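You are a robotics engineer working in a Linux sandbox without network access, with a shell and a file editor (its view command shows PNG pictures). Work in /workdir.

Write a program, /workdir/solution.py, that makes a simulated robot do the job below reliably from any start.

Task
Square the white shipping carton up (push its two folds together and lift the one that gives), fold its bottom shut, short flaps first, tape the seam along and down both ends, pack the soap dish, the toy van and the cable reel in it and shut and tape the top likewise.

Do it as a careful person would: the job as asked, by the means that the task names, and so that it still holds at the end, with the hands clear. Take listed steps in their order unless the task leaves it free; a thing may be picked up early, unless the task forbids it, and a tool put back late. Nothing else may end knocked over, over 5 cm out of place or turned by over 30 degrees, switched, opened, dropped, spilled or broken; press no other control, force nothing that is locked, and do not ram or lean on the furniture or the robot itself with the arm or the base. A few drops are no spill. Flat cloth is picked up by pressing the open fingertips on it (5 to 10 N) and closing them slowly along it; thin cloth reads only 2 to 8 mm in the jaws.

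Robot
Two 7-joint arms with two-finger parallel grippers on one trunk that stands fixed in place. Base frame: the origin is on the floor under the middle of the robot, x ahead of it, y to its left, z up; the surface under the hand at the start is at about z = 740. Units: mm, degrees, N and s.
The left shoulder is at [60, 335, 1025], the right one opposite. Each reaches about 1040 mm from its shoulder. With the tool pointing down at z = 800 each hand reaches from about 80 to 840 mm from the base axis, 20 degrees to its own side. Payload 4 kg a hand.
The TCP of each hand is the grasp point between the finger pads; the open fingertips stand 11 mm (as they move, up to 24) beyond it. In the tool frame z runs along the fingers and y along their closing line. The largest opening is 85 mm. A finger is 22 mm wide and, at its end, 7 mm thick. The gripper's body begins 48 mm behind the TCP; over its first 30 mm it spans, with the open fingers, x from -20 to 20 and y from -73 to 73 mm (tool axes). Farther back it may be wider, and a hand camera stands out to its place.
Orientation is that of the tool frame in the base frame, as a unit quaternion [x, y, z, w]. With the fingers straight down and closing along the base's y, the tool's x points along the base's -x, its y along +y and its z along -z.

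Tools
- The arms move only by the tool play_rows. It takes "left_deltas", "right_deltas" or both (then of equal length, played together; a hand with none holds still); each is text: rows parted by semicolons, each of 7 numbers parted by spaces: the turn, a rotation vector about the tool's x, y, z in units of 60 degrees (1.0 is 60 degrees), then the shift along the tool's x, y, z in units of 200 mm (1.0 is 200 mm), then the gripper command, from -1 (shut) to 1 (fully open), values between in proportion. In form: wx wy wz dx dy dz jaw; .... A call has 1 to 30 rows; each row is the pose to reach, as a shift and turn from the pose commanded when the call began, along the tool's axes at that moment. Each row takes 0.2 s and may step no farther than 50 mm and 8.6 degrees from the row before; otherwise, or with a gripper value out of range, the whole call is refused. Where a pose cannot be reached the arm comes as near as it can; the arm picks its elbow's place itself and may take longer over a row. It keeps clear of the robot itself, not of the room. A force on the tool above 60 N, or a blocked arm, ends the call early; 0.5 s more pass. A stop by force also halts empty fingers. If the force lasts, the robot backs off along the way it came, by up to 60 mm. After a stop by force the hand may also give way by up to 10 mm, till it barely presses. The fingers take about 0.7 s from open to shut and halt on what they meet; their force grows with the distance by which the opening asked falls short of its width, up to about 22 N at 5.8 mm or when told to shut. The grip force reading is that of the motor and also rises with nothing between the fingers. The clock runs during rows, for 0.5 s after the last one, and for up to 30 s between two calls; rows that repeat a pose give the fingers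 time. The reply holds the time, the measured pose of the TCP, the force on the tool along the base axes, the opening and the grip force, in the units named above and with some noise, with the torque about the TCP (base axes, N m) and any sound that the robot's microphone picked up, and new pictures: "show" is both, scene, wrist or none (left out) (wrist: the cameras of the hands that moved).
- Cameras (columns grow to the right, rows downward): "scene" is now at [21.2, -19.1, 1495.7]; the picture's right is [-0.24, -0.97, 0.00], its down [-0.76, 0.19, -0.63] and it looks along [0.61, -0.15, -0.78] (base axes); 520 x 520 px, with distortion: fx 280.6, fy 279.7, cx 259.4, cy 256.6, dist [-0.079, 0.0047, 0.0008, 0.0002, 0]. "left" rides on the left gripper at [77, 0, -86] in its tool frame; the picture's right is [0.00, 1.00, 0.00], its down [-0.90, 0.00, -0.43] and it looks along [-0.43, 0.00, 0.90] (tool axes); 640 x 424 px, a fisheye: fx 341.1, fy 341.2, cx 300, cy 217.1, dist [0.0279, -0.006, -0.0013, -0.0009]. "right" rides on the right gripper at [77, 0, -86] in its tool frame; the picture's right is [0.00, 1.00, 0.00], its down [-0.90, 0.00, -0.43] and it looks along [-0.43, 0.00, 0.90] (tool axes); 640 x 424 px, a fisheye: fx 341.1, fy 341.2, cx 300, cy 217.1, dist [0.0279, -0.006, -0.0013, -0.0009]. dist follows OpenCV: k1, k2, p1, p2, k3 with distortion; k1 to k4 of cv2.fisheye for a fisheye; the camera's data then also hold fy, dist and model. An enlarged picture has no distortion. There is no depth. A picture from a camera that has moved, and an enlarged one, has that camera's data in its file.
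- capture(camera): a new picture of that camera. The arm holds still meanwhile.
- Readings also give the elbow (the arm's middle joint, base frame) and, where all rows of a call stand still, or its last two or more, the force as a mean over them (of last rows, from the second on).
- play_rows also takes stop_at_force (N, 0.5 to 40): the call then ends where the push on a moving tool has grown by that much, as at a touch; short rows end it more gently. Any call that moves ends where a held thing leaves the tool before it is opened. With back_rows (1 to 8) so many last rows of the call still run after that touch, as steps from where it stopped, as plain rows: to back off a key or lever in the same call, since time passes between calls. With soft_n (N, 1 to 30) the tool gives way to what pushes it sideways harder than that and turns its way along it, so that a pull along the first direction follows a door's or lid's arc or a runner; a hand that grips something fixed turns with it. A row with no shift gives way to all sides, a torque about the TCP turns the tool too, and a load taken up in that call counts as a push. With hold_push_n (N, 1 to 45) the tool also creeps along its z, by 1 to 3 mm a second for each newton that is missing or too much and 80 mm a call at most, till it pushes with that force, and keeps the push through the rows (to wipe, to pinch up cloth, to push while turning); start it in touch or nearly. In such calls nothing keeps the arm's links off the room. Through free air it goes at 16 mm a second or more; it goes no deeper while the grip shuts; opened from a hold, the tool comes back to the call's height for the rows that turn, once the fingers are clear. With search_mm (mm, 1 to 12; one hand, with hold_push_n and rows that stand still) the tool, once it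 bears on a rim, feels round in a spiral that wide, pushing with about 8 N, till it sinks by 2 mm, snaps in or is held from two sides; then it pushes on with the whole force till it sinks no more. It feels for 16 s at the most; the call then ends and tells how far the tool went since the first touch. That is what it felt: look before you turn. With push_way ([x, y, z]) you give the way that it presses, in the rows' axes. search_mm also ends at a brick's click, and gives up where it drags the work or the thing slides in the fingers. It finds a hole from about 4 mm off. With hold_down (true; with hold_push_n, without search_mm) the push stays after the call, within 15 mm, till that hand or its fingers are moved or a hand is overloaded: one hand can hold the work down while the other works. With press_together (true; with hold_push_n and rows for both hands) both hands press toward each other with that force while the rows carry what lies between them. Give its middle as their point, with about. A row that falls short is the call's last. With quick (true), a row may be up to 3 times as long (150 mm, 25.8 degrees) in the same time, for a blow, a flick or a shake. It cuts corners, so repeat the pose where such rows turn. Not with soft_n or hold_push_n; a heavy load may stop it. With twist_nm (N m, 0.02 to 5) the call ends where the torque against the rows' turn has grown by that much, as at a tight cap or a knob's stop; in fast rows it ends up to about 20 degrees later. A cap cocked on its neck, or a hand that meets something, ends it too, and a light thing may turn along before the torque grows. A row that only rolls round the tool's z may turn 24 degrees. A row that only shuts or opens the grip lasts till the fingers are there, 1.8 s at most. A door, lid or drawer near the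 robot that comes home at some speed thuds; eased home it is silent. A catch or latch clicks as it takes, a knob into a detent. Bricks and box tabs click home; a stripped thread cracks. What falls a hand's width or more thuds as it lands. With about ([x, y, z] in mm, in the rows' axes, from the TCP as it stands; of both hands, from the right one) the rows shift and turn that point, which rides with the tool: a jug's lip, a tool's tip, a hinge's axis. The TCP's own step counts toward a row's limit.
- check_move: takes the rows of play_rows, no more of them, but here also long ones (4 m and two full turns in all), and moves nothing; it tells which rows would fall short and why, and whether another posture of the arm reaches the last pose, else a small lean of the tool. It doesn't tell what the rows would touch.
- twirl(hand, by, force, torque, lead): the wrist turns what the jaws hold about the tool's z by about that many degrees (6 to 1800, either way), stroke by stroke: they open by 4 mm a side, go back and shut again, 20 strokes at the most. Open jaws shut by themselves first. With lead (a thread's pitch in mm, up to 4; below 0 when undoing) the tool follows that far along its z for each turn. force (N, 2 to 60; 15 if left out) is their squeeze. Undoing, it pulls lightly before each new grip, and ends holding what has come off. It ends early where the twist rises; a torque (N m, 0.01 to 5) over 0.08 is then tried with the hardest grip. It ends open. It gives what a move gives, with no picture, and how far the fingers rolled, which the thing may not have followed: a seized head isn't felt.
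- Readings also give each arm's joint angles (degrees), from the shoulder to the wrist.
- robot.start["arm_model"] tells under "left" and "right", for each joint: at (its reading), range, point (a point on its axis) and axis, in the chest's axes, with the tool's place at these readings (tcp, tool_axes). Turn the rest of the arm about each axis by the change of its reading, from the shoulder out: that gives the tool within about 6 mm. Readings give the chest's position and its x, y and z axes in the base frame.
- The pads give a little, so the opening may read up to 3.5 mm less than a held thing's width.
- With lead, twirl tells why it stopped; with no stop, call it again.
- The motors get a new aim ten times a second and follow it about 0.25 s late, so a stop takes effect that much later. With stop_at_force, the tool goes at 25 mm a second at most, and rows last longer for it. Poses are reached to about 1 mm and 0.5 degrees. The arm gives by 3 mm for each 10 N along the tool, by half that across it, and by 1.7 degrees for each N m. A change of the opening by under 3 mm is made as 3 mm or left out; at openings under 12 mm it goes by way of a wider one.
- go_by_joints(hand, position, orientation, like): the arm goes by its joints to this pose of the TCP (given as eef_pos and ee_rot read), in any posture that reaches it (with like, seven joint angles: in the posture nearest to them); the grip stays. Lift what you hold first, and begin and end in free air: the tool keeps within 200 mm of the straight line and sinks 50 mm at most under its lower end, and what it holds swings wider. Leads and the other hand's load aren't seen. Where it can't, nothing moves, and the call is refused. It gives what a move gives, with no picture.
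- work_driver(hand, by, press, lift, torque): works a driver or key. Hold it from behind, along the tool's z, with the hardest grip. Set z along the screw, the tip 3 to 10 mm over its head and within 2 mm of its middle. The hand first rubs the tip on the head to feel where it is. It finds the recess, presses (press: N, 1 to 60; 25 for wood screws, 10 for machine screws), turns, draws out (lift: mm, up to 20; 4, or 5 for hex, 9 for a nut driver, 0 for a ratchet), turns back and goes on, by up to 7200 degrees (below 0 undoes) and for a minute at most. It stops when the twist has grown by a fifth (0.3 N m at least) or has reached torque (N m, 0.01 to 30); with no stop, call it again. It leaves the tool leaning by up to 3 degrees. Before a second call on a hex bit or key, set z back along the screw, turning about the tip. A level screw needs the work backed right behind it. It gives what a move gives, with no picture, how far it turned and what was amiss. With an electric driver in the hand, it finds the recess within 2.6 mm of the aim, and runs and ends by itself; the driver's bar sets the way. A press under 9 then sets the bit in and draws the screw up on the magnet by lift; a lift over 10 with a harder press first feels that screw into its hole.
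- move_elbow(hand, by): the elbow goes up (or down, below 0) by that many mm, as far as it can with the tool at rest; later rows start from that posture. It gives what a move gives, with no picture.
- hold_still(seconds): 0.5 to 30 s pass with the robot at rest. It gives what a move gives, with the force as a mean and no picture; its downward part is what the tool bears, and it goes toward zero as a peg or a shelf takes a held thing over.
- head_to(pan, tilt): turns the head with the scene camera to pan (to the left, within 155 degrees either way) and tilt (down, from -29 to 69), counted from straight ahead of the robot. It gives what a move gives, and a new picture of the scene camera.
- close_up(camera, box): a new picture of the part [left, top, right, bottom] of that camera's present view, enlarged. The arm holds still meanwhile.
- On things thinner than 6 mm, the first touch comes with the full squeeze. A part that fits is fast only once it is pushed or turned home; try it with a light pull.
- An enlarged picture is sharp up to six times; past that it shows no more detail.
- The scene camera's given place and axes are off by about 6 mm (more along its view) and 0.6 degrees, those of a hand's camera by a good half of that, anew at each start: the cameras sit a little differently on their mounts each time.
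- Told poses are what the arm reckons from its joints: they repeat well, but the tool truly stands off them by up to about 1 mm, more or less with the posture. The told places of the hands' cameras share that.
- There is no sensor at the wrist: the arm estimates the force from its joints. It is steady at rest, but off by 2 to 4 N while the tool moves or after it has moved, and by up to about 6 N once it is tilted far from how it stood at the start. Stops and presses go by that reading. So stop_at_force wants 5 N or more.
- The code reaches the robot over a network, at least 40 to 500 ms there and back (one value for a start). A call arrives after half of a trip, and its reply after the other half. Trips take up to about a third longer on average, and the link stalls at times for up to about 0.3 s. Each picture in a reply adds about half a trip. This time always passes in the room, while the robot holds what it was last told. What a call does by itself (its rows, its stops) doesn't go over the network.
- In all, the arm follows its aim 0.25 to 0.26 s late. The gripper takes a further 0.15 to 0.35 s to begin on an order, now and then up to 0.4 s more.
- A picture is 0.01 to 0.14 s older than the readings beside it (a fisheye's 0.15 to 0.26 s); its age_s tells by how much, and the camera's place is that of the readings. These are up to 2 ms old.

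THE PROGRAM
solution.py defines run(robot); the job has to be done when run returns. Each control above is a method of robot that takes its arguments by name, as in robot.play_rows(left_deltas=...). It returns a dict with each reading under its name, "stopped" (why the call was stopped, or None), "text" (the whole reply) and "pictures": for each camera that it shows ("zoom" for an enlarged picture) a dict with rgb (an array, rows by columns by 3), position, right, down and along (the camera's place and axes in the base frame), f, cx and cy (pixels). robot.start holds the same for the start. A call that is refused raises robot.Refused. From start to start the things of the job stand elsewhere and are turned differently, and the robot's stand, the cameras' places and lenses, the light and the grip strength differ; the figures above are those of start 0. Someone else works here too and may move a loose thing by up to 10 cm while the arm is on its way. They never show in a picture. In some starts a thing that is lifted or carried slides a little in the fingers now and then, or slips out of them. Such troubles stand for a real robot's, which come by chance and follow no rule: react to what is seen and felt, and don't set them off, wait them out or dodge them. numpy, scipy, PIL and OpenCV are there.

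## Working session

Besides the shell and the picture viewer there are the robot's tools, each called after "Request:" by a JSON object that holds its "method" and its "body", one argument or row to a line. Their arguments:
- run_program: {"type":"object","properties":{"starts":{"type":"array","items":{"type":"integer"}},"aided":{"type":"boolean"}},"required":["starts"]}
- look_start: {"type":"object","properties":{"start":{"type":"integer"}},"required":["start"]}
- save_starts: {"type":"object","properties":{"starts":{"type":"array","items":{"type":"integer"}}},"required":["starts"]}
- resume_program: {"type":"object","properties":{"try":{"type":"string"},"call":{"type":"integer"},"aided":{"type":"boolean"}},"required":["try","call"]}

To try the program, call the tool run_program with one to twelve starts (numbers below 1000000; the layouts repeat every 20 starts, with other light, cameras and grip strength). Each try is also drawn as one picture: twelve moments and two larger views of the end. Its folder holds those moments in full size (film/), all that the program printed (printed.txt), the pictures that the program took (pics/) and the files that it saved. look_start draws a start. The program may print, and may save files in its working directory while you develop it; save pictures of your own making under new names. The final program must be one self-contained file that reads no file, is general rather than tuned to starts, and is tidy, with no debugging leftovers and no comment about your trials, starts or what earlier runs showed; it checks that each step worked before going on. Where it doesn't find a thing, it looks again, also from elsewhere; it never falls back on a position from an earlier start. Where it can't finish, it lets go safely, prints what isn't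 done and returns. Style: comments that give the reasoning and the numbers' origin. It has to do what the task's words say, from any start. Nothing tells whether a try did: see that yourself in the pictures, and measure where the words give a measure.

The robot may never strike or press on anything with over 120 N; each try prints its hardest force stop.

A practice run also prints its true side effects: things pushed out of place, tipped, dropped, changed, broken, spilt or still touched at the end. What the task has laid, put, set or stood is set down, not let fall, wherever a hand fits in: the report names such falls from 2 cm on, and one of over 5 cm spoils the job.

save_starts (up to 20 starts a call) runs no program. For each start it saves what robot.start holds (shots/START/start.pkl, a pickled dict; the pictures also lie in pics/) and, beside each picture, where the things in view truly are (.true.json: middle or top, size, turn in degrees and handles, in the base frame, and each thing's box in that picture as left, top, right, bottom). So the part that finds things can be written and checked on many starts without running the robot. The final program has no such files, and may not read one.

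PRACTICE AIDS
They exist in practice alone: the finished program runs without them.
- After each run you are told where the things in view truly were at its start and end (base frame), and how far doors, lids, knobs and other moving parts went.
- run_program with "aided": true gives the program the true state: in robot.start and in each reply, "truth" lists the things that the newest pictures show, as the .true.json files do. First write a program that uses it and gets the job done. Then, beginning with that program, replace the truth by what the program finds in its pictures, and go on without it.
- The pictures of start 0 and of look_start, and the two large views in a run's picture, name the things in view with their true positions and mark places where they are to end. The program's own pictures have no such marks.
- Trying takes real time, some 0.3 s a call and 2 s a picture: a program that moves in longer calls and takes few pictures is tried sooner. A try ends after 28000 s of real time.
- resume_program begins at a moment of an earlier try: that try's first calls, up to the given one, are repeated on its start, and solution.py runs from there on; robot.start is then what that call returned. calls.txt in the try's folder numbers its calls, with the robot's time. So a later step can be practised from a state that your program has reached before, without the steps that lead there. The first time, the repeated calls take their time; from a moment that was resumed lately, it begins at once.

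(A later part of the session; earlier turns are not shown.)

```bash
cd /workdir && cat src/g_tape.py
```

```text
# ---------------------------------------------------------------- taping

ROLLER = vec(141.5, -50.5, 0)   # its axle, in the gun's frame
ROLLER_RADIUS = 12
HANDLE = vec(-40, -17, 3)       # where the fingers close, just behind the roll
# Held there, the gun can turn nose down in the jaws till its handle rests against the hand.
# It is worked like that: it is steady, and it keeps the wrist away from the shoulder.
SEATED, SEATED_AT = 38, vec(-52, -17, -5)
GUN_HIGH = HIGH + 120           # the drooping nose hangs that far under the fingertips
# How far the held gun gives at its roller, in mm/N: along the handle, and across it.
GIVE = vec(1 / 1.5, 1 / 0.38)
# A face of the carton: the way to press on it (along the seam, upward), the force, and the
# step in mm by which to feel for it. Tape takes from 4 N on; 8 N on a wall open the jaws.
Face = namedtuple("Face", "way force step")
FIRST_WALL = Face(vec(1, 0), 5.2, 2)
SEAM = Face(vec(0, -1), 6.5, 1.5)
LAST_WALL = Face(vec(-1, 0), 5.2, 2)


def hand_on_gun(droop):
    """The TCP and the tool's axes in the gun's frame, at a droop of its nose."""
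    share = np.clip(droop / SEATED, 0, 1)
    return HANDLE + share * (SEATED_AT - HANDLE), turn_by(-droop * Y) @ tool_axes(-Z, -X)


def on_gun(place, grip, height=0, opening=0, droop=0, lean=0, camera=-1):
    """The left hand at a point of a gun that lies at a place; with a droop, only the nose is
    on the table. The hand leans toward the nose, and has its camera on that side (1) or not."""
    origin, along, across = table_frame(place)
    nose = vec(150, 0, -GUN_HALF)
    offset = turn_by(droop * Y) @ (grip - nose) + (nose[0], 0, height)
    axes = turn_by(lean * across) @ tool_axes(-Z, camera * along)
    return {"left": Pose(origin + offset @ [along, across, Z], axes, opening)}


def take_handle(hands, pose):
    hands.travel(all_moved(pose, 70 * Z))
    if hands.go(pose, stop_at_force=12) or not 18 < hands.grip("left", 0) < 26:     # it reads 22
        hands.grip("left", pose["left"].opening)
        raise Trouble("the tape gun's handle was not caught")
    hands.laden.add("left")


class GunRescue:
    """Brings a gun that has slipped from the hand back to its place, hub up."""

    LANE = vec(410, 455, 90)    # left of the carton, where the gun has room to be turned

    def __init__(self, hands, scene):
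        self.hands, self.scene, self.gun = hands, scene, FallenGun()

    def bring_to(self, home):
        """Looks, does what the gun needs next, and looks again."""
        def stance(place):
            above = vec(max(place[0] + 40, 360), place[1], TABLE + 380)
            return {"left": Pose(above, tool_axes(-Z, X), 85)}

        for _ in range(8):
            seen = self.scene.find(self.gun, vec(430, 350, 0), 380)
            seen = self.scene.approach(self.gun, seen, stance)
            place = vec(*self.gun.points(vec(0, 0, 0), seen)[:2], seen[2])
            goal, side = (self.LANE, -1) if self.gun.turned(seen) else (home, 1)
            if self.gun.turned(seen) % 180:
                self.topple(seen[:3])
            elif np.linalg.norm(place[:2] - goal[:2]) > 25 or abs(wrap(place[2] - goal[2])) > 10:
                self.drag(place, goal, vec(-85, -17 * side, 0))
            elif goal is self.LANE:
                self.turn_over(place)
            else:
                return
        raise Trouble("the tape gun does not come to lie hub up")

    @staticmethod
    def within_reach(place, grip, mean_heading):
        """Near the table's edge the hand has to lean, to keep its wrist 280 mm from the
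        shoulder. Its camera takes the side that faces away from the shoulder."""
        def crowding(lean):
            pose = on_gun(place, grip, lean=lean)["left"]
            wrist = pose.position - WRIST * pose.axes[:, 2]
            return max(0, 280 - np.linalg.norm(wrist - SHOULDER["left"]))

        outward = heading(mean_heading) @ (table_frame(place)[0] - SHOULDER["left"])
        return {"lean": min(sorted(range(-40, 41, 5), key=abs), key=crowding),
                "camera": 1 if outward > 0 else -1}

    def lead(self, grasp, *stations):
        """Takes the handle, leads it through some stations, and lets go."""
        take_handle(self.hands, grasp)
        try:
            self.hands.go(*stations, stop_at_force=25)
        finally:
            self.hands.laden.discard("left")
            self.hands.grip("left", 55)
            self.hands.retreat()

    def topple(self, place):
        """Pushes against the roll's side, high up, toward the lane and off the table's edge."""
        side = np.sign((self.LANE - place)[:2] @ table_frame(place)[2][:2]) or 1
        how = self.within_reach(place, vec(0, -70 * side, 96), place[2])
        start, end = (on_gun(place, vec(0, y * side, 96), **how) for y in (-70, 45))
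        self.hands.travel(all_moved(start, 90 * Z))
        self.hands.go(start, end, stop_at_force=12)

    def drag(self, place, goal, grip):
        """Over the table: to the lane, round about the gun's middle, and on to the goal."""
        turns = place[2] + np.linspace(0, wrap(goal[2] - place[2]), 12)
        how = self.within_reach(place, grip, turns.mean())
        way = [place, *(vec(*self.LANE[:2], turn) for turn in turns), goal]
        self.lead(on_gun(place, grip, 0, 55, **how),
                  *(on_gun(spot, grip, 3, **how) for spot in way), on_gun(goal, grip, **how))

    def turn_over(self, place):
        """End over end. Held by the handle's end, the gun is swung down and 25 degrees past
        upright. With its nose on the table it then turns in the jaws as it is laid down."""
        def at(droop, lean, height=0):
            return on_gun(self.LANE + (0, 0, 180), vec(-125, -17, 0), height, 0, droop, lean, 1)

        grasp = on_gun(place, vec(-125, 17, -1))
        arc = [at(droop, np.interp(droop, (5, 55), (0, -115))) for droop in range(75, -1, -5)]
        self.lead(on_gun(place, vec(-125, 17, -1), 0, 55), all_moved(grasp, 150 * Z),
                  at(75, 0, 35), at(75, -115, 35), *arc)


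class HeldGun(Thing):
    """The gun in a hand. Its place is (x, y, droop, z), with x, y and z counted from where
    that droop would put it: they take up the camera's error and any slide in the jaws."""

    def __init__(self, hand):
        super().__init__(GUN.name, GUN.colour, GUN.shape, range(-24, 31, 6))
        self.hand = hand

    def points(self, points, droop):
        tcp, axes = hand_on_gun(droop)
        return self.hand.position + (points - tcp) @ axes @ self.hand.axes.T

    def solids(self, place):
        return [self.points(solid - GUN_HALF * Z, place[2]) + place[[0, 1, 3]]
                for solid in self.shape]


class TapeGun:
    """The left hand works the gun while the right hand holds the flaps down."""

    # Above the carton and side-on to the head, with the gun's nose toward the right hand.
    SHOWN = Pose(vec(380, 120, 1150), tool_axes(-Z, heading(105)), 0)

    def __init__(self, hands, scene, carton):
        self.hands, self.scene, self.carton = hands, scene, carton
        self.home = None        # where it belongs
        self.at_home = True
        self.droop, self.jaws = 0, 0
        self.free = None        # the force reading with the roller out of touch
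        self.felt = vec(0, 0)   # how much farther the carton is felt: along the seam and the gun
        self.strips = 0         # laid on the present seam

    # ------------------------------------------------------------ taking it, putting it back

    @staticmethod
    def grasp_pose(place, height=0, opening=55, droop=0):
        return on_gun(place, hand_on_gun(droop)[0], height, opening, droop)

    def fetch(self):
        hands, self.at_home = self.hands, False
        self.home = self.scene.approach(GUN, self.home, lambda at: self.grasp_pose(at, 190, 85))
        take_handle(hands, self.grasp_pose(self.home))
        self.droop = SEATED
        hands.go(75, self.grasp_pose(self.home, 150, 0))

    def seat(self):
        """A weak grip lets the gun droop by its own weight. Else the right hand presses on
        the roll's side till the handle meets the left hand. A gun that has slid down in the
        jaws droops farther by itself, and less under that finger."""
        hands, held, nose = self.hands, HeldGun(self.SHOWN), -self.SHOWN.axes[:, 0]

        def finger(droop, gap=0):
            point = held.points(vec(75, 9.5, 28 + gap), droop)
            return {"right": tips_at(point, leaning(nose, 30, nose))}

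        for force in (6, 8, 10, None):
            hands.travel({"left": self.SHOWN}, GUN_HIGH)
            seen = locate(self.scene.overview(), held, vec(0, 0, 20, 0), 30)
            if seen is None:
                raise Trouble("the tape gun is not to be seen in the hand")
            self.droop, self.jaws = seen[2], hands.pose("left").opening
            if abs(self.droop - SEATED) < 3.7:
                return
            if force and self.droop < SEATED:
                hands.travel(finger(self.droop, 30), self.SHOWN.position[2] + 60)
                hands.go(*(finger(droop) for droop in np.linspace(self.droop, SEATED + 8, 8)),
                         stop_at_force=force)
                hands.go(finger(SEATED, 50))
        raise Trouble("the tape gun has slid in the jaws")

    def put_back(self):
        """Nose first, and then down round the nose till the gun lies flat."""
        hands = self.hands
        hands.unwind("left", GUN_HIGH + 60)     # taping leaves the wrist turned over
        hands.travel(self.grasp_pose(self.home, 25, 0, self.droop), GUN_HIGH)
        hands.go(*(self.grasp_pose(self.home, 0, 0, droop)
                   for droop in np.linspace(self.droop, 0, 7)), stop_at_force=20)
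        hands.laden.discard("left")
        self.at_home = True
        hands.grip("left", 55)
        hands.go(self.grasp_pose(self.home, 120))

    # ------------------------------------------------------------ laying tape

    def roller_at(self, u, z, pitch, push=(0, 0)):
        """The pose that puts the roller on the seam's line, u along it from the middle and
        z above the shut flaps. The gun points up by pitch from the way along the seam.
        Push is the force that the roller is to press with, along the seam and upward."""
        centre, along, across = self.carton.frame()
        c, s = cos_sin(pitch)
        gun = np.column_stack([along * c + Z * s, along * s - Z * c, across])
        force = along * push[0] + Z * push[1]
        roller = (centre + along * (u + self.felt[0]) + Z * (SHUT + z) + gun[:, 0] * self.felt[1]
                  + gun[:, :2] @ (GIVE * (force @ gun[:, :2])))
        tcp, axes = hand_on_gun(self.droop)
        return {"left": Pose(roller + gun @ (tcp - ROLLER), gun @ axes, 0)}

    def holder_at(self, u, z, aside=0, opening=70, place=None):
        """The right hand's fingertips, one on each long flap."""
        centre, along, across = self.carton.frame(place)
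        point = centre + along * u + Z * (SHUT + z) - across * aside
        return {"right": tips_at(point, tool_axes(-Z, along), opening)}

    def hold_down(self, u):
        """13 mm of overtravel gives 15 N, which shuts the flaps and pins the carton."""
        self.hands.go(self.holder_at(u, 50, opening=60), 80, self.holder_at(u, 5, opening=60),
                      30, self.holder_at(u, -13, opening=60))
        if not 4 < self.hands.held_back("right")[2] < 16:
            raise Trouble("the flaps do not lie flat under the hand")

    def pressing(self, face):
        way = face.way @ [self.carton.frame()[1], Z]
        return (self.free - self.hands.read("left", "force")) @ way

    def roll(self, face, spots, landing=True):
        """Rolls over spots 20 mm apart. Tape comes off the roll with a rip at about each.

        Till that is heard the roller goes in step by step, but to little more than its
        force, and not so far that the gun prises the jaws open. When it lands on a face it
        begins eight steps short, and allows for the force reading's error.
        """
        hands, deeper = self.hands, face.step * face.way * (1, -1)
        if landing:
            self.free = hands.read("left", "force")
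            self.felt = self.felt - 8 * deeper
        for number, spot in enumerate(spots):
            most = face.force + (2.5 if landing and number == 0 else 0.5)
            since = len(hands.heard)
            for steps in range(22):
                hands.go(30, self.roller_at(*spot, face.way * face.force))
                if np.linalg.norm(hands.read("left", "force") - self.free) > 22:
                    raise Trouble("the roller is caught on an edge")
                if "rip" in hands.heard[since:]:
                    self.felt = self.felt + deeper * (steps > 0)
                    break
                if self.pressing(face) > most or hands.pose("left").opening > self.jaws + 1.5:
                    self.felt = self.felt - deeper * (steps > 0)
                    break
                self.felt = self.felt + deeper
            else:
                raise Trouble("the roller does not meet the carton")

    def cut(self, u, z, since):
        """Raising the handle brings the blade down on the tape, which parts with a snap."""
        for pitch in (-140, -132, -126, -121, -116, -111):
            if "snap" in self.hands.heard[since:] or self.pressing(LAST_WALL) > 12:
                break
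            self.hands.go(30, self.roller_at(u, z, pitch, (-3, 0)))
        return "snap" in self.hands.heard[since:]

    def lay_strip(self):
        """One strip: up the right end wall, along the seam and down the left end wall.

        The gun's handle keeps away from the holding hand: it stands at -80 degrees at first
        and at -149 in the end, 20 degrees short of where the blade touches. The roller
        would catch on the card's edges, so it passes them without touching.
        """
        hands, at, carton = self.hands, self.roller_at, self.carton
        wall, top = END + CARD + ROLLER_RADIUS, ROLLER_RADIUS
        self.felt = vec(0, 0)
        hands.travel(at(-wall - 22, 60, -82), GUN_HIGH)
        carton.approach(lambda place: self.holder_at(68, 130, opening=85, place=place))
        self.hold_down(68)
        hands.go(100, at(-wall - 22, 60, -82), at(-wall - 22, -50, -80))
        self.roll(FIRST_WALL, [(-wall, z, -80) for z in (-50, -30, -11)])
        hands.go(30, at(-wall - 4, -11, -80), at(-wall - 4, 14, -80), at(-110, 28, -75),
                 at(-90, 28, -70))
        self.roll(SEAM, [(u, top, -70) for u in (-90, -70, -50, -30)])
        carton.shape = Box(carton.shape.centre, 90, 90)
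        # The tape now holds the flaps. The right hand goes round the gun, to its other side.
        hands.go(60, self.holder_at(68, 10), 200, self.holder_at(68, 60),
                 self.holder_at(68, 60, 135), self.holder_at(-70, 60, 135))
        self.roll(SEAM, [(u, top, -74 - 0.6 * (u + 20)) for u in range(-10, 71, 20)], False)
        hands.go(self.holder_at(-70, 60))
        self.hold_down(-70)
        self.roll(SEAM, [(90, top, -130)], False)
        hands.go(40, at(98, 20, -135), at(wall, 20, -142), at(wall + 14, 5, -149),
                 at(wall + 14, -13, -149))
        since = len(hands.heard)
        self.roll(LAST_WALL, [(wall, z, -149) for z in (-13, -31, -50)])
        parted = self.cut(wall, -52, since)
        hands.go(60, at(wall + 30, -52, -125), 150, at(wall + 40, 70, -115))
        hands.go(60, self.holder_at(-70, 10), 200, self.holder_at(-70, 80))
        self.strips += 1
        if not parted:
            raise Trouble("the tape was not cut")

    def is_taped(self):
        """Looks at the brown strip from both ends. It is laid 60 mm down each wall; after
        a second strip, over half of that will do."""
        def stance(place):
            return {hand: moved(pose, 60 * Z)._replace(opening=85)
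                    for hand, pose in carton.flap_poses(place, True, 0, 30).items()}

        def taped(view, us, zs):
            """A fit to that one view takes out the error of its camera."""
            centre, along, across = carton.frame(refine([view], carton.shape, carton.place)[0])
            lines = [centre + block(us, (aside,), SHUT + vec(*zs)) @ [along, across, Z]
                     for aside in (-10, 0, 10)]
            return (view.sample("brown", np.array(lines)) > 0.5).any(axis=0)

        carton = self.carton
        carton.place = self.scene.approach(carton.shape, carton.place, stance)
        depths = (-15, -35, -57) if self.strips == 1 else (-15, -35)
        ends = [taped(view, [side * (END + CARD)], depths)
                for view, side in zip(self.scene.views, (1, -1))]
        seam = [taped(view, range(-90, 91, 20), [0]) for view in self.scene.views]
        return np.all(ends) and np.any(seam, axis=0).all()

    def tape(self):
        """A mishap after the strip was laid doesn't call for another one."""
        if not (self.strips and self.is_taped()):
            self.hands.park(*HANDS)
            self.fetch()
            self.seat()
            self.lay_strip()
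            self.hands.park("right")
            self.put_back()
            self.hands.park("left")
            if not self.is_taped():
                raise Trouble("the tape does not cover the seam and both ends")
        self.strips = 0
```

```bash
cd /workdir && cat src/d_motion.py src/e_scene.py
```

```text
# ---------------------------------------------------------------- motion

Pose = namedtuple("Pose", "position axes opening")      # of a hand's TCP

SHOULDER = {"left": vec(60, 335, 1025), "right": vec(60, -335, 1025)}
HIGH = TABLE + 310      # here the fingers clear the open carton (243) and the leaflet (265)
PAD = 11                # half a finger's width
ROW_TIME, ROW_TURN, ROWS = 0.2, 8.3, 30     # the limits of play_rows, less a margin
WRIST, REACH = 310, 690     # from the wrist to the TCP, and to the shoulder (735 when straight)
# The hand high up at its own side, the elbow up and outward. Both arms' joints read alike.
USUAL_JOINTS = (-38, 6, -32, 82, 4, 95, 0)


def fingertip(opening):
    """How far the fingertips stand beyond the TCP. They swing on links of 57 mm."""
    return np.sqrt(57 ** 2 - max(opening / 2 - 6.3, 0) ** 2) - 33


def tips_at(point, axes, opening=0, edge=0):
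    """The pose with the fingertips at a point: their middle, or with edge = +1 or -1
    their edge on the camera's side or on the other."""
    return Pose(point - axes @ vec(edge * PAD, 0, fingertip(opening)), axes, opening)


def leaning(toward, tilt, camera):
    """Tool axes: fingers down, the wrist leaning one way, the camera on a given side."""
    c, s = cos_sin(tilt)
    return tool_axes(-Z * c - toward * s, camera)


def moved(pose, by):
    return pose._replace(position=pose.position + by)


def all_moved(poses, by):
    return {hand: moved(pose, by) for hand, pose in poses.items()}


def apart(pose, other):
    """In mm and in degrees."""
    return (np.linalg.norm(other.position - pose.position),
            np.linalg.norm(turn_of(pose.axes.T @ other.axes)))


def lifted(hand, pose, height):
    """The pose raised to a height, and drawn in as far as the arm's reach calls for."""
    pose = moved(pose, Z * max(0, height - pose.position[2]))
    x, y, z = pose.position - WRIST * pose.axes[:, 2] - SHOULDER[hand]
    excess = np.hypot(x, y) - np.sqrt(max(REACH ** 2 - z ** 2, 0))
    return moved(pose, -max(0, excess) * unit(vec(x, y, 0)))


def camera_side(hand, point, wanted):
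    """The heading next to the wanted one that a hand's camera can take at a point.
    The last joint meets its stops where the camera faces the arm's own shoulder."""
    off = wrap(wanted - heading_of(SHOULDER[hand] - point))
    return wanted + np.copysign(max(0, 35 - abs(off)), off)


def between(start, end, speed, roll=0):
    """A function from 0..1 to the poses on the way, and the rows that the way needs.
    Of the two ways to roll the hand about its fingers it takes the one nearer to roll."""
    _, _, z, w = Rotation.from_matrix(start.axes.T @ end.axes).as_quat()
    roll += wrap(np.degrees(2 * np.arctan2(z, w)) - roll)
    swing = turn_of(start.axes.T @ end.axes @ turn_by(-roll * Z))
    shift = end.position - start.position
    rows = max(np.linalg.norm(shift) / (speed * ROW_TIME),
               np.hypot(np.linalg.norm(swing), roll) / ROW_TURN)

    def pose_at(t):
        axes = start.axes @ turn_by(t * swing) @ turn_by(t * roll * Z)
        return Pose(start.position + t * shift, axes, end.opening)

    return pose_at, max(1, int(np.ceil(rows - 1e-3)))


class Hands:
    """Moves the hands from pose to pose, and keeps the robot's latest readings."""

    def __init__(self, robot):
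        self.robot, self.readings = robot, dict(robot.start)
        self.aim = {hand: self.pose(hand) for hand in HANDS}    # as last commanded
        self.laden = set()      # the hands that hold something in their jaws
        self.heard = ""         # all sounds so far
        self.camera_error = {hand: self.calibrate(hand) for hand in HANDS}
        self.camera_error["scene"] = vec(0, 0, 0)

    def calibrate(self, hand):
        """A hand's camera may sit 10 mm off its told place. The open fingers in its first
        picture show by how much, along that picture's axes."""
        view, fingers = View(self.robot.start["pictures"][hand]), Fingers(self.pose(hand))
        shift, share = refine([view], fingers, refine([view], fingers, vec(0, 0, 0))[0])
        return view.axes @ fingers.hand.axes @ shift * (share > fingers.enough)

    def call(self, control, **arguments):
        try:
            reply = getattr(self.robot, control)(**arguments)
        except self.robot.Refused as refusal:
            raise Trouble(f"{control} was refused: {refusal}") from refusal
        self.readings.update(reply)
        self.heard += "".join(re.findall(r"heard:(.*)", reply["text"]))
        return reply

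    def read(self, hand, name):
        return np.array(self.readings[f"{hand}_{name}"], float)

    def pose(self, hand):
        axes = Rotation.from_quat(self.read(hand, "ee_rot")).as_matrix()
        return Pose(self.read(hand, "eef_pos"), axes, float(self.read(hand, "grip_width")))

    def held_back(self, hand):
        """How far the hand stands off its aim. The arm is a spring of about 1.6 N/mm."""
        return self.read(hand, "eef_pos") - self.aim[hand].position

    def resync(self, *hands):
        for hand in hands:
            self.aim[hand] = self.pose(hand)._replace(opening=self.aim[hand].opening)

    def wait(self, seconds):
        self.call("hold_still", seconds=seconds)

    def look(self, *cameras):
        self.wait(0.5)      # a picture is up to 0.26 s older than its camera's place
        return [View(self.call("capture", camera=name)["pictures"][name], self.camera_error[name])
                for name in cameras]

    def rows_through(self, stations):
        used = [hand for hand in HANDS if any(hand in s for s in stations if isinstance(s, dict))]
        rows, speed = [{hand: self.aim[hand] for hand in used}], 200
        for station in stations:
            if isinstance(station, dict):
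                ways = {hand: between(pose, station.get(hand, pose), speed)
                        for hand, pose in rows[-1].items()}
                count = max(needed for _, needed in ways.values())
                rows += [{hand: pose_at((k + 1) / count) for hand, (pose_at, _) in ways.items()}
                         for k in range(count)]
            else:
                speed = station
        return rows[1:]

    def deltas(self, hand, rows):
        start = self.aim[hand]
        return ";".join(" ".join(f"{value:.5f}" for value in (
            *turn_of(start.axes.T @ row[hand].axes) / 60,
            *(row[hand].position - start.position) @ start.axes / 200,
            np.clip(row[hand].opening / 42.5 - 1, -1, 1))) for row in rows)

    def go(self, *stations, **options):
        """Moves through stations, each a dict of poses by hand. A number among them sets
        the speed in mm/s from there on. Returns whether stop_at_force ended the move."""
        rows = self.rows_through(stations)
        while rows:
            batch = rows[:ROWS]
            deltas = {f"{hand}_deltas": self.deltas(hand, batch) for hand in batch[0]}
            reply = self.call("play_rows", **deltas, **options)
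            self.aim.update(batch[-1])
            stop = reply["stopped"] or "".join(re.findall(r".*out of reach.*", reply["text"]))
            if not stop:
                rows = rows[ROWS:]
                continue
            self.resync(*HANDS)     # a stop makes the measured poses the commanded ones
            if "as much as was asked" in stop:
                return True
            if "left the tool" not in stop:
                raise (OutOfReach if "out of reach" in stop else Trouble)(stop)
            if any(f"{hand} hand" in stop for hand in self.laden):
                raise Trouble(stop)
            # Half-open fingers that stop pressing on card are taken for a lost grip.
            rows = self.rows_through(rows[int(re.search(r"row (\d+)", stop)[1]) - 1:])
        return False

    def grip(self, hand, opening):
        """Opens or shuts a hand, and returns the opening that it came to."""
        self.go({hand: self.aim[hand]._replace(opening=opening)})
        self.wait(0.5)
        return self.pose(hand).opening

    def pose_from(self, hand, joints):
        """The pose that goes with some joint angles, by the robot's own model of the arm."""
        arm = self.robot.start["arm_model"][hand]
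        position, axes = np.array(arm["tcp"]), np.transpose(arm["tool_axes"])
        for k in reversed(range(len(joints))):
            turn = turn_by(np.multiply(arm["axis"][k], joints[k] - arm["at"][k]))
            position, axes = arm["point"][k] + turn @ (position - arm["point"][k]), turn @ axes
        chest = np.transpose(self.readings["chest axes"])
        return Pose(self.readings["chest position"] + chest @ position, chest @ axes,
                    self.aim[hand].opening)

    def bend_toward(self, hand, joints, goal):
        """Turns of shoulder and elbow, 8 degrees at most, that take the TCP toward a goal."""
        here, turns = self.pose_from(hand, joints).position, np.eye(7)[[0, 1, 3]]
        slopes = np.array([self.pose_from(hand, joints + turn).position - here for turn in turns])
        damped = slopes @ slopes.T + 4 * np.eye(3)
        return np.clip(np.linalg.solve(damped, slopes @ (goal - here)), -8, 8) @ turns

    def unwind(self, hand, height=HIGH + 100):
        """Leads an arm that the rows have wound up back to its usual posture, above the table.

        go_by_joints may find no long way, least of all past a straight wrist. So it gets
        steps of 12 degrees, and after a refusal the next one. The wrist would swing a load
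        high over the carton; shoulder and elbow keep it over the table's side instead.
        """
        with suppress(OutOfReach):
            self.go(240, {hand: lifted(hand, self.aim[hand], height)})
        start, bend = self.read(hand, "joint angles"), 0
        count = int(abs(start - USUAL_JOINTS).max() / 12) + 1
        aside = vec(520, np.copysign(430, SHOULDER[hand][1]), height)
        for joints in np.linspace(start, USUAL_JOINTS, count + 1)[1:]:
            if hand in self.laden:
                bend = bend + self.bend_toward(hand, joints + bend, aside)
            pose, stop = self.pose_from(hand, joints + bend), None
            with suppress(Trouble):
                stop = self.call("go_by_joints", hand=hand, position=pose.position.tolist(),
                                 orientation=Rotation.from_matrix(pose.axes).as_quat().tolist(),
                                 like=(joints + bend).tolist())["stopped"]
                self.aim[hand] = pose
            if stop:
                self.resync(*HANDS)
                raise Trouble(stop)

    def roll_needed(self, hand, goal):
        """The roll to a pose that doesn't take the camera past the last joint's stops."""
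        def rolled(pose, elbow):
            x, y, _ = (elbow - pose.position) @ pose.axes
            return -heading_of((x, y)) % 360

        usual_elbow = SHOULDER[hand] * vec(2.5, 1.15, 1.3)      # above it, a little out
        return rolled(goal, usual_elbow) - rolled(self.aim[hand], self.read(hand, "elbow"))

    def way_over(self, goals, height):
        """Stations up to a height, across, and down to the goals."""
        up = {hand: lifted(hand, self.aim[hand], height) for hand in goals}
        ways = {hand: between(up[hand], lifted(hand, goal, height), 235,
                              self.roll_needed(hand, goal)) for hand, goal in goals.items()}
        count = max(needed for _, needed in ways.values())
        return [up, *({hand: pose_at((k + 1) / count) for hand, (pose_at, _) in ways.items()}
                      for k in range(count)), goals]

    def travel(self, goals, height=HIGH):
        """Takes the hands to their goals; by way of a safe height, unless these are near."""
        near = all(max(apart(self.aim[hand], goal)) < 30 for hand, goal in goals.items())
        try:
            self.go(240, *([goals] if near else self.way_over(goals, height)))
        except OutOfReach:      # a joint has met its stop
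            for hand in goals:
                self.unwind(hand, max(height, HIGH) + 60)
            self.go(240, *self.way_over(goals, height))
        # After a stop the robot's own aim isn't quite known. In free air it shows.
        for hand in goals:
            mm, degrees = apart(self.pose(hand), self.aim[hand])
            if mm > 2.5 or degrees > 1.5:
                self.wait(0.5)
                self.resync(hand)
                self.go({hand: goals[hand]})

    def park(self, *hands):
        """Out of the head camera's way and of each other's, and in the usual posture."""
        self.travel({hand: self.pose_from(hand, USUAL_JOINTS) for hand in hands})
        for hand in hands:
            if abs(self.read(hand, "joint angles") - USUAL_JOINTS).max() > 30:
                self.unwind(hand)

    def retreat(self):
        """Draws each hand back along its fingers, which frees it from any contact."""
        with suppress(OutOfReach):
            self.go(60, {hand: moved(pose, -40 * pose.axes[:, 2])
                         for hand, pose in self.aim.items()})
# ---------------------------------------------------------------- keeping track of things

class Scene:
    """Finds things, and checks before each grasp that they are still where they were."""

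    def __init__(self, hands):
        self.hands = hands
        self.views = []         # from the hands, at the last approach

    def overview(self, pan=5):
        self.hands.park(*(hand for hand in HANDS if hand not in self.hands.laden))
        self.hands.call("head_to", pan=pan, tilt=58)
        return self.hands.look("scene")

    def find(self, thing, guess, reach=280):
        """Looks with the head: ahead, to either side, and then together with the hands."""
        for pan in (5, 30, -25):
            place = locate(self.overview(pan), thing, guess, reach)
            if place is not None:
                return place
        hand = "left" if guess[1] > 0 else "right"
        if hand not in self.hands.laden:
            above = vec(np.clip(guess[0], 380, 560), guess[1], TABLE + 380)
            self.hands.travel({hand: Pose(above, tool_axes(-Z, X), 85)})
            place = locate(self.hands.look(hand), thing, guess, reach)
        if place is None:
            raise Trouble(f"the {thing.name} is not to be seen")
        return place

    def approach(self, thing, place, stance):
        """Brings hands to stance(place), and returns the place that their cameras show.
        If the thing has been moved meanwhile, the hands follow it. Glare can wash out half
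        of its outline; once the head has seen it there too, the rest will do."""
        enough = thing.enough
        for _ in range(5):
            poses = stance(place)
            self.hands.travel(poses)
            self.views = self.hands.look(*poses)
            seen, share = fit(self.views, thing, place, 120)
            if share <= enough:
                place, enough = self.find(thing, place, 150), thing.enough / 2
            elif np.linalg.norm(seen[:2] - place[:2]) < 25:
                return seen
            else:
                place = seen
        raise Trouble(f"the {thing.name} does not stay in one place")


def clutter(view, flat_place, points):
    """Which points of the table are taken by anything but the flat carton."""
    origin, along, across = table_frame(flat_place)
    on_carton = ((abs((points - origin) @ along + SIDE) < END + SIDE + 12)
                 & (abs((points - origin) @ across) < OPEN + 12))
    return ~on_carton & ~(view.sample("wood", points) > 0.5)


def free_spot(view, flat_place, wanted, xs, ys, room):
    """Of the spots at xs and ys, the one next to the wanted one that has bare table
    round it. Room is (to the front, to the back, to either side)."""
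    spots = block(xs, ys, (TABLE,))
    patch = block(range(-room[0], room[1] + 1, 10), range(-room[2], room[2] + 1, 10), (0,))
    taken = clutter(view, flat_place, spots[:, None] + patch).mean(axis=1)
    return spots[np.argmin(3000 * taken + np.linalg.norm(spots[:, :2] - wanted, axis=1)), :2]
```

```bash
cd /workdir && cat src/f_carton.py
```

```text
# ---------------------------------------------------------------- the carton

class Carton:
    """Squares, moves, turns and folds the carton, and knows its shape and its place."""

    def __init__(self, hands, scene):
        self.hands, self.scene = hands, scene
        self.shape, self.place = Tube(), None
        self.berth = None       # where it is to stand for the present step

    def frame(self, place=None):
        """The centre, the way to the left hand's end, and the way to the near long wall."""
        origin, along, across = table_frame(self.place if place is None else place)
        return origin + Z * self.shape.centre, along, across

    def is_at(self, place, mm, degrees):
        off = self.place[:3] - place[:3]
        return np.linalg.norm(off[:2]) < mm and abs(off[2]) < degrees

    def approach(self, stance):
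        """A place that the hands have set is truer than a picture, unless that is far off.
        Away from its berth there may be no room to work on the carton."""
        seen = self.scene.approach(self.shape, self.place, stance)
        if not self.is_at(seen, 7, 4):
            self.place = seen
        if self.berth is not None and not self.is_at(self.berth, 25, 8):
            raise Trouble("the carton has been moved")

    # ------------------------------------------------------------ squaring

    def fold_poses(self, place, offset, angle, squeeze, left_tilt=9, slide=0, floor=(0, 0)):
        """Shut fingers with a pad's corner in the groove of each fold.

        The groove is 3.3 mm above the table. The left fold stays there while the right
        one swings about the far edge of the lower wall. The squeeze is the overtravel of
        each hand along the diagonal; slide moves the whole carton to the right.
        """
        origin, along, across = table_frame(place)
        origin = origin + across * offset - along * slide
        c, s = cos_sin(angle)
        left = origin + along * 100 + Z * 3.3
        right = origin - along * (100 + 140 * c) + Z * (3.3 + 140 * s)
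        # A leaning pad stands on its outer corner, which lifts the inner one.
        lift = max(0, 2 * PAD * cos_sin(left_tilt)[1] - 3)
        return {"left": tips_at(left - along * squeeze + Z * (lift + floor[0]),
                                leaning(along, left_tilt, along), edge=-1),
                "right": tips_at(right + unit(left - right) * squeeze + Z * floor[1],
                                 leaning(-along, 20, -along), edge=-1)}

    def feel_table(self, poses):
        """How much higher than in these poses each hand finds the table."""
        hands = self.hands
        hands.go(all_moved(poses, 14 * Z))
        hands.go(all_moved(poses, -12 * Z), stop_at_force=6)
        hands.go(15, all_moved({hand: hands.aim[hand] for hand in HANDS}, -4 * Z))
        floor = [hands.pose(hand).position[2] - poses[hand].position[2] + 0.3 for hand in HANDS]
        if abs(floor[0] - floor[1]) > 3.5 or min(hands.held_back(hand)[2] for hand in HANDS) < 1:
            raise Trouble("the fingers did not come down on bare table")
        return floor

    def open_up(self, offset):
        """Pushes the folds together and lifts the right one till the walls are upright."""
        hands = self.hands
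        self.place = self.scene.approach(self.shape, self.place, lambda place: all_moved(
            self.fold_poses(place, offset, max(place[3], 2), -14), 130 * Z))
        flat = self.place[3] < 12
        start = 2 if flat else min(self.place[3], 85)

        def at(*arguments):
            return self.fold_poses(self.place, offset, *arguments, floor=floor)

        floor = (0, 0)
        if flat:
            floor = self.feel_table(at(2, -14))
        hands.go(100, at(start, -14), 25, at(start, 0))
        # 20 mm of overtravel is about 30 N, which the first degrees need. Later 3 N do.
        for angles in ((2, 4, 8, 14, 22, 30), range(35, 91, 5)):
            hands.go(18 if angles[0] < 30 else 40, *(
                at(angle, np.interp(angle, (2, 8, 14, 22, 30, 35), (20, 21, 14, 8, 5, 3)),
                   np.interp(angle, (30, 90), (9, 21)), np.interp(angle, (30, 90), (0, 70)))
                for angle in angles if angle >= start or angle == angles[-1] > start))
        # With 3 mm of overtravel downward the right hand holds the walls up alone.
        upright = at(90, 2, 21, 70)
        hands.go(10, {"left": upright["left"], "right": moved(upright["right"], -3 * Z)})
        _, along, _ = self.frame()
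        self.place = vec(*(self.place[:2] - 70 * along[:2]), self.place[2], 90)
        clear = moved(upright["left"], 25 * along + 8 * Z)
        hands.go({"left": clear}, {"left": moved(clear, 20 * along + 170 * Z)},
                 {"left": self.on_back_wall(90, 30)}, 100, {"left": self.on_back_wall(90, 4)},
                 12, {"left": self.on_back_wall(90, -7)},
                 75, {"right": moved(upright["right"], 60 * unit(140 * Z - 200 * along))})

    def on_back_wall(self, angle, gap):
        """Half-open left fingers on the upper wall, 25 mm from the fold that was lifted."""
        origin, along, _ = table_frame(self.place)
        c, s = cos_sin(angle)
        point = origin - along * (55 + 140 * c) + Z * (6.5 + 140 * s + gap)
        return tips_at(point, leaning(along, 15, along), 50, edge=1)

    def overfold(self, start, end, dwell):
        """Drags the upper wall on to an angle, lets the creases creep, and eases it back."""
        def at(angle, gaps):
            return {"left": self.on_back_wall(angle, np.interp(angle, (100, 125), gaps))}

        self.hands.go(40, *(at(angle, (-7, -3)) for angle in np.linspace(start, end, 12)))
        self.hands.wait(dwell)
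        self.hands.go(40, *(at(angle, (2, -1)) for angle in np.linspace(end, 90, 10)),
                      150, {"left": self.on_back_wall(90, 60)})

    def square(self, offset):
        """The creases spring back by 50 degrees. Held at their limit of 135 for some
        seconds, they come to rest at 90."""
        for dwell in (10, 20, 30, None):
            self.place = self.scene.find(self.shape, self.place, 180)
            angle = self.place[3]
            if 85 < angle < 100:
                self.shape, self.place = Lying(OPEN), self.place[:3]
                return
            if dwell and angle < 65:
                self.open_up(offset)
                self.overfold(90, 135, dwell)
            elif dwell and angle < 90:
                self.hands.travel({"left": self.on_back_wall(angle, 25)})
                self.hands.go(25, {"left": self.on_back_wall(angle, -7)})
                self.overfold(angle, 135, dwell)
        raise Trouble(f"the walls stand at {angle:.0f} degrees")

    # ------------------------------------------------------------ moving and turning

    def pinch_poses(self, place, gap):
        """Shut fingertips on the two end walls, above the centre of gravity."""
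        centre, along, _ = self.frame(place)
        return {hand: tips_at(centre + side * along * (END + CARD + gap) + 25 * Z,
                              leaning(side * along, 18, along), edge=-side)
                for hand, side in zip(HANDS, (1, -1))}

    def squeeze(self, poses_at, gap):
        """Closes both hands on the end walls, and checks that the carton is between them."""
        self.hands.go(120, poses_at(12), 25, poses_at(gap))
        left, right = (self.hands.held_back(hand) for hand in HANDS)
        if not 3 < (left - right) @ self.frame()[1] < 22:
            raise Trouble("the hands did not meet the carton's end walls")

    def bring_to(self, berth):
        """Lifts the carton just off the table between two fingertips, and sets it there."""
        if self.berth is berth:
            return
        at, self.berth = self.pinch_poses, None
        self.approach(lambda place: all_moved(at(place, 25), 130 * Z))
        if not self.is_at(berth, 12, 4):
            self.hands.go(at(self.place, 20))
            self.squeeze(lambda gap: at(self.place, gap), -5)       # about 8 N
            way = [all_moved(at(place, -5), 12 * Z) for place in np.linspace(self.place, berth, 9)]
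            self.hands.go(30, way[0], 70, *way[1:], 25, all_moved(way[-1], -13 * Z),
                          40, at(berth, 12), 200, all_moved(at(berth, 25), 60 * Z))
            self.place = berth
        self.berth = berth

    def clamp_poses(self, place, height, roll, gap):
        """Half-open fingers on the end walls, leaning out by 50 degrees, and rolled about
        the carton's length. Their two tips make the carton follow the roll."""
        origin, along, _ = table_frame(place)
        up = turn_by(roll * along) @ Z
        point = origin + Z * height + up * 28       # keeps the hands off the table
        return {hand: tips_at(point + side * along * (END + CARD + gap),
                              tool_axes(-side * along - 0.84 * up, up), 40, edge=1)
                for hand, side in zip(HANDS, (1, -1))}

    def roll_over(self, before, after, rolls):
        """Turns the carton about its length, from one height of its centre to another."""
        def at(height, roll, gap):
            return self.clamp_poses(self.place, height, roll, gap)

        self.hands.go(at(before + 30, 10, 30), at(before + 30, rolls[0], 30),
                      at(before, rolls[0], 25))
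        self.squeeze(lambda gap: at(before, rolls[0], gap), -6)         # about 9 N
        # The carton's corners swing on a circle; the centre stays so high that they clear.
        steps = np.linspace(0, 90, 13)
        way = [at(before * cos_sin(a)[0] + after * cos_sin(a)[1] + 10, roll, -6)
               for a, roll in zip(steps, np.linspace(*rolls, len(steps)))]
        self.hands.go(40, way[0], 100, *way[1:], 25, at(after - 3, rolls[1], -6),
                      40, at(after, rolls[1], 25), 200, at(after + 60, 10, 45))

    def quarter_turn(self, after, away):
        """Turns the carton's upper side away from the robot or toward it, and looks from
        the ends whether it has come to its new shape. The wrists reach from a roll of
        -38 degrees (toward the robot) to +52."""
        def stance(place, shape):
            return all_moved(self.clamp_poses(place, shape.centre, 0, 40), 110 * Z)

        def likeness(shape):
            """Part of the wrong shape fits too, but only some centimetres aside."""
            place, share = fit(views, shape, self.place, 80)
            return share - np.linalg.norm(place[:2] - self.place[:2]) / 100

        before = self.shape
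        self.approach(lambda place: stance(place, before))
        try:
            self.roll_over(before.centre, after.centre, (-38, 52) if away else (52, -38))
        except Trouble:
            self.hands.retreat()
        self.hands.travel(stance(self.place, after), TABLE)
        views = self.hands.look(*HANDS)
        self.shape = max((before, after), key=likeness)
        if self.shape is before:
            raise Trouble("the carton did not turn")

    # ------------------------------------------------------------ flaps

    def flap_poses(self, place, short, angle, gap=0):
        """A shut fingertip on the outer face of each short or long flap. The two push
        against each other, so the light carton stays where it is."""
        centre, along, across = self.frame(place)
        if short:       # upright toward the end, to dip into the carton
            way, half, hinge, tilt = along, END, SHORT_HINGE, np.interp(angle, (60, 120), (15, 0))
        else:           # leaning toward the end, when the fingertips come close together
            way, half, hinge, tilt = across, SIDE, LONG_HINGE, np.interp(angle, (0, 60), (10, 25))
        c, s = cos_sin(angle)
        poses = {}
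        for hand, out in zip(HANDS, (way, -way)):
            point, normal = centre + out * (half - 49 * s) + Z * (hinge + 49 * c), out * c + Z * s
            camera = camera_side(hand, centre + out * half, heading_of(out))
            axes = leaning(out, tilt, heading(camera))
            stand_off = CARD + gap + abs(normal @ axes[:, :2]) @ (PAD, 7)
            poses[hand] = tips_at(point + normal * stand_off, axes)
        return poses

    def push_on_flaps(self):
        return max(np.linalg.norm(self.hands.read(hand, "force")) for hand in HANDS)

    def fold_short_flaps(self, dwell=16):
        """They spring back by 55 degrees, and have to rest flat for the long ones to
        pass over them. So they are folded far into the carton, and held there."""
        def at(angle, gap=0):
            return self.flap_poses(self.place, True, angle, gap)

        self.approach(lambda place: all_moved(self.flap_poses(place, True, 0, 30), 90 * Z))
        self.hands.go(at(0, 25), 100, *(at(angle) for angle in np.linspace(0, 152, 20)))
        self.hands.wait(dwell)
        self.hands.go(100, *(at(angle) for angle in np.linspace(152, 80, 9)), 200, at(80, 60))
        self.shape = Box(self.shape.centre, 90, self.shape.long)

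    def fold_long_flaps(self):
        """Folds them flat for a while. They rise to about 50 degrees again, which is low
        enough for one hand to press both down."""
        def at(angle, gap=0, place=None):
            return self.flap_poses(self.place if place is None else place, False, angle, gap)

        self.approach(lambda place: all_moved(at(0, 70, place), 90 * Z))
        # From outside and below the tips, so that flaps which lean outward are caught too.
        self.hands.go(all_moved(at(0, 70), -22 * Z), 120, all_moved(at(0, 5), -15 * Z),
                      *(at(angle) for angle in (0, 7, 14, 21)))
        for angle in (26, 32):
            self.hands.go(60, at(angle))
            if self.push_on_flaps() > 18:       # free flaps take 7 N
                self.hands.go(at(0, 25))
                return False
        self.hands.go(100, *(at(angle) for angle in np.linspace(37.5, 90, 8)), 10, at(90, -4))
        flat = all(1 < self.hands.held_back(hand)[2] < 7.5 for hand in HANDS)
        self.hands.wait(10)
        self.hands.go(100, *(at(angle) for angle in np.linspace(90, 37.5, 8)), 200, at(37.5, 40))
        self.shape = Box(self.shape.centre, 90, 50)
        if not flat:
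            raise Trouble("the long flaps did not both lie flat")
        return True

    def shut_long_flaps(self):
        """Where they run against the short flaps' edges, those are folded in once more."""
        for dwell in (25, 30):
            if self.fold_long_flaps():
                return
            self.fold_short_flaps(dwell)
        if not self.fold_long_flaps():
            raise Trouble("the long flaps do not pass over the short ones")

    def spread_long_flaps(self):
        """Bends them outward, because the hand with its camera is wider than the carton.
        Both cameras face the robot, away from what stands behind."""
        def at(angle, gap=0, place=None):
            centre, _, across = self.frame(place)
            c, s = cos_sin(angle)
            poses = {}
            for hand, out, tilt in zip(HANDS, (-across, across), (15 * c, 25)):
                camera = camera_side(hand, centre + out * SIDE, heading_of(across))
                axes, normal = leaning(out, tilt, heading(camera)), Z * s - out * c
                reach = np.interp(angle, (0, 40), (57, 40))     # away from the flap's tip
                point = centre + out * (SIDE + reach * s) + Z * (LONG_HINGE + reach * c)
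                stand_off = CARD + gap + abs(normal @ axes[:, :2]) @ (PAD, 7)
                poses[hand] = tips_at(point + normal * stand_off, axes)
            return poses

        self.approach(lambda place: all_moved(at(0, 0, place), 110 * Z))
        self.hands.go(all_moved(at(0, 12), 30 * Z), 80, at(0, 12),
                      *(at(angle) for angle in np.linspace(0, 80, 11)))
        self.hands.wait(2)
        self.hands.go(100, *(at(angle) for angle in np.linspace(80, 30, 7)),
                      200, all_moved(at(30), 70 * Z))
        self.shape = Box(self.shape.centre, 0, -40)
        self.hands.park("left")
```

```bash
cd /workdir && cat src/a_geom.py src/c_vision.py; ls runs | tail -15
```

```text
"""Square up a flat carton, shut and tape its bottom, pack it, shut and tape its top.

Units are mm, degrees, N and s, in the base frame. A thing's place on the table is
(x, y, heading). The carton is headed along its seams, toward the left hand's end.
"""
import re
from collections import namedtuple
from contextlib import suppress
from functools import partial
from itertools import product

import cv2
import numpy as np
from scipy.spatial.transform import Rotation

X, Y, Z = np.eye(3)
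HANDS = ("left", "right")
TABLE = 740.0       # nominal height; where a millimetre counts it is felt for


class Trouble(Exception):
    """A step did not work."""


class OutOfReach(Trouble):
    """An arm fell short of a pose."""


# ---------------------------------------------------------------- geometry

def vec(*parts):
    return np.array(parts, float)


def unit(v):
    return v / np.linalg.norm(v, axis=-1, keepdims=True)


def cos_sin(degrees):
    return np.cos(np.radians(degrees)), np.sin(np.radians(degrees))


def wrap(degrees, period=360):
    return (degrees + period / 2) % period - period / 2


def heading(degrees):
    return vec(*cos_sin(degrees), 0)


def heading_of(v):
    return np.degrees(np.arctan2(v[1], v[0]))


def turn_by(rotation_vector):
    return Rotation.from_rotvec(np.radians(rotation_vector)).as_matrix()


def turn_of(matrix):
    return np.degrees(Rotation.from_matrix(matrix).as_rotvec())


def tool_axes(z, x):
    """Tool frame with the fingers along z and the camera's side toward x."""
    z = unit(z)
    x = unit(x - z * (x @ z))
    return np.column_stack([x, np.cross(z, x), z])


def table_frame(place):
    """Origin on the table, the heading, and the direction to its left."""
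    return vec(place[0], place[1], TABLE), heading(place[2]), heading(place[2] + 90)


# ---------------------------------------------------------------- vision
# Every thing is found the same way: the outline that its shape would have in a picture
# is slid over a map of the thing's colour, coarsely at first, then edge by edge.

def ramp(value, low, high):
    return np.clip((value - low) / (high - low), 0, 1)


class View:
    """A picture, its camera, and maps of how well each pixel matches each colour."""

    def __init__(self, picture, error=(0, 0, 0)):
        self.camera = picture
        self.axes = np.array([picture[k] for k in ("right", "down", "along")], float)
        self.eye = picture["position"] - error @ self.axes
        rgb = cv2.GaussianBlur(np.asarray(picture["rgb"], np.float32), (0, 0), 0.7)
        red, green, blue = np.log(rgb + 8).transpose(2, 0, 1)
        # Log ratios don't change with shading. The wooden table, the warmest of the
        # large surfaces, serves as the reference for each camera's cast and gain.
        rg, gb, light = red - green, green - blue, rgb.max(axis=2)
        warmth = gb + rg / 2
        wood = light > 0.55 * np.percentile(light, 90)
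        likely = wood & (gb > 0.1) & (gb < 0.65) & (rg > -0.05) & (rg < 0.35)
        wood = likely if likely.sum() > 500 else wood
        wood = wood & (abs(warmth - np.percentile(warmth[wood], 75)) < 0.08)
        rg, gb = rg - np.median(rg[wood]), gb - np.median(gb[wood])
        warmth, light = gb + rg / 2, light / np.median(light[wood])
        # Each colour's limits lie about midway between it and its nearest neighbour.
        self.maps = {
            "wood": (abs(warmth) < 0.17) & (light > 0.4),
            "white": ramp(-warmth, 0.08, 0.23) * ramp(light, 0.4, 0.55) * ramp(rg, -0.45, -0.3),
            "blue": ramp(-rg - gb, 0.55, 0.85) * ramp(-gb, 0.36, 0.46),
            "teal": ramp(-rg, 0.35, 0.65) * ramp(abs(gb + 0.27), 0.24, 0.15),
            "red": ramp(rg, 0.4, 0.75) * ramp(gb, 0.2, 0.05),
            "yellow": ramp(gb - rg, 0.08, 0.22) * ramp(gb, 0, 0.08) * ramp(abs(rg), 0.28, 0.18),
            "orange": ramp(gb, 0.1, 0.25),
            "brown": ramp(warmth, 0.03, 0.17),
            "dark": ramp(light, 0.7, 0.45),
        }

    def pixels(self, points):
        """Where points show in the picture, by OpenCV's two lens models."""
        camera, k = self.camera, self.camera["dist"]
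        x, y, z = np.moveaxis((points - self.eye) @ self.axes.T, -1, 0)
        if camera.get("model") == "fisheye":
            radius = np.hypot(x, y) + 1e-9
            t = np.arctan2(radius, z)
            t2 = t * t
            scale = t * (1 + t2 * (k[0] + t2 * (k[1] + t2 * (k[2] + t2 * k[3])))) / radius
            a, b = x * scale, y * scale
        else:
            a, b = x / np.maximum(z, 1), y / np.maximum(z, 1)
            r2 = np.minimum(a * a + b * b, 3)
            gain = 1 + r2 * (k[0] + r2 * (k[1] + r2 * k[4]))
            a, b = (a * gain + 2 * k[2] * a * b + k[3] * (r2 + 2 * a * a),
                    b * gain + k[2] * (r2 + 2 * b * b) + 2 * k[3] * a * b)
        return camera["cx"] + camera["f"] * a, camera["cy"] + camera["fy"] * b

    def sample(self, colour, points):
        """The colour's map at a 2-D array of points; NaN outside the picture."""
        columns, rows = self.pixels(points)
        return cv2.remap(self.maps[colour].astype(np.float32), columns.astype(np.float32),
                         rows.astype(np.float32), cv2.INTER_LINEAR, borderValue=np.nan)


def outline(view, solids, spacing):
    """Points on the outline of some convex solids, as the view sees them.

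    Returns the points, their outward directions, and the weights that make the points
    out of the solids' corners (so that they can follow a change of the shape).
    """
    corners = np.vstack(solids)
    sight = tool_axes(corners.mean(axis=0) - view.eye, view.axes[0])

    def flatten(points):
        seen = (points - view.eye) @ sight
        return (1000 * seen[:, :2] / np.maximum(seen[:, 2:], 1)).astype(np.float32)

    flat, first, hulls, weights, edges = flatten(corners), 0, [], [], []
    for solid in solids:
        ring = first + cv2.convexHull(flat[first:first + len(solid)], returnPoints=False)[:, 0]
        first += len(solid)
        hulls.append(flat[ring])
        for i, j in zip(ring, np.roll(ring, -1)):
            count = max(1, round(np.linalg.norm(corners[j] - corners[i]) / spacing))
            for t in (np.arange(count) + 0.5) / count:
                weights.append(np.zeros(len(corners)))
                weights[-1][[i, j]] = 1 - t, t
                edges.append(corners[j] - corners[i])
    weights = np.array(weights)
    points = weights @ corners
    outward = unit(np.cross(edges, points - view.eye))
    free = np.array([all(cv2.pointPolygonTest(hull, tuple(map(float, p)), False) < 0
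                         for hull in hulls) for p in flatten(points + 5 * outward)])
    return points[free], outward[free], weights[free]


def search(views, thing, guess, reach):
    """The place within reach of a guess at which the outline best parts the thing's
    colour from its surroundings. Probes 7 mm to either side bridge the 10 mm grid."""
    steps = np.arange(-reach, reach + 1, 10.0)
    shifts = np.array([(x, y, 0) for x in steps for y in steps])
    best, found = -1, guess
    for place in thing.variants(guess):
        score = np.zeros(len(shifts))
        for view, (colour, solids) in product(views, thing.layers(place)):
            points, outward, _ = outline(view, solids, thing.spacing)
            inner, outer = (view.sample(colour, shifts[:, None] + points + side * outward)
                            for side in (-7, 7))
            score += np.nan_to_num(inner - outer).mean(axis=1)
        if score.max() > best:
            best, found = score.max(), place
            found[:2] += shifts[score.argmax(), :2]
    return found


def refine(views, thing, place):
    """Least-squares fit of the outline to the edges next to it.

    Returns the place, and the share of the outline in view that lies on an edge.
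    """
    place = np.array(place, float)
    for window in (14, 10, 7, 7):
        offsets = np.arange(-window - 2, window + 3.0)
        nudged = [thing.layers(place + nudge) for nudge in np.eye(len(place))]
        slopes, errors, in_view = [], [], 0
        for view, ((colour, solids), *others) in product(views, zip(thing.layers(place), *nudged)):
            moves = [np.vstack(other) - np.vstack(solids) for _, other in others]
            points, outward, weights = outline(view, solids, thing.spacing / 2)
            profile = view.sample(colour, points[:, None] + offsets[:, None] * outward[:, None])
            seen = ~np.isnan(profile).any(axis=1)
            fall = np.nan_to_num(profile[:, :-4] - profile[:, 4:])
            peak = np.maximum(fall - 0.8 * fall.max(axis=1, keepdims=True), 0) + 1e-9
            edge = seen & (fall.max(axis=1) > 0.35)
            errors.append((peak @ offsets[2:-2] / peak.sum(axis=1))[edge])
            slopes.append(np.stack([(weights @ m * outward).sum(axis=1) for m in moves], 1)[edge])
            in_view += seen.sum()
        slopes, errors = np.vstack(slopes), np.concatenate(errors)
        change = np.zeros(len(place))
        for _ in range(5):      # stray edges lose their weight; what no edge shows stays put
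            trusted = slopes.T / (1 + ((errors - slopes @ change) / 4) ** 2)
            change = np.linalg.solve(trusted @ slopes + 0.3 * np.eye(len(place)), trusted @ errors)
        place += change
    return place, (abs(errors - slopes @ change) < 5).sum() / max(in_view, 20)


def fit(views, thing, guess, reach):
    return refine(views, thing, search(views, thing, guess, reach))


def locate(views, thing, guess, reach):
    """The thing's place within reach of a guess, or None if the views don't show it."""
    place, share = fit(views, thing, guess, reach)
    return place if share > thing.enough else None


049_start57
049_start58
049_start59
050_start60
050_start61
050_start62
050_start63
050_start64
050_start65
050_start66
050_start67
050_start68
050_start69
050_start70
050_start71
```

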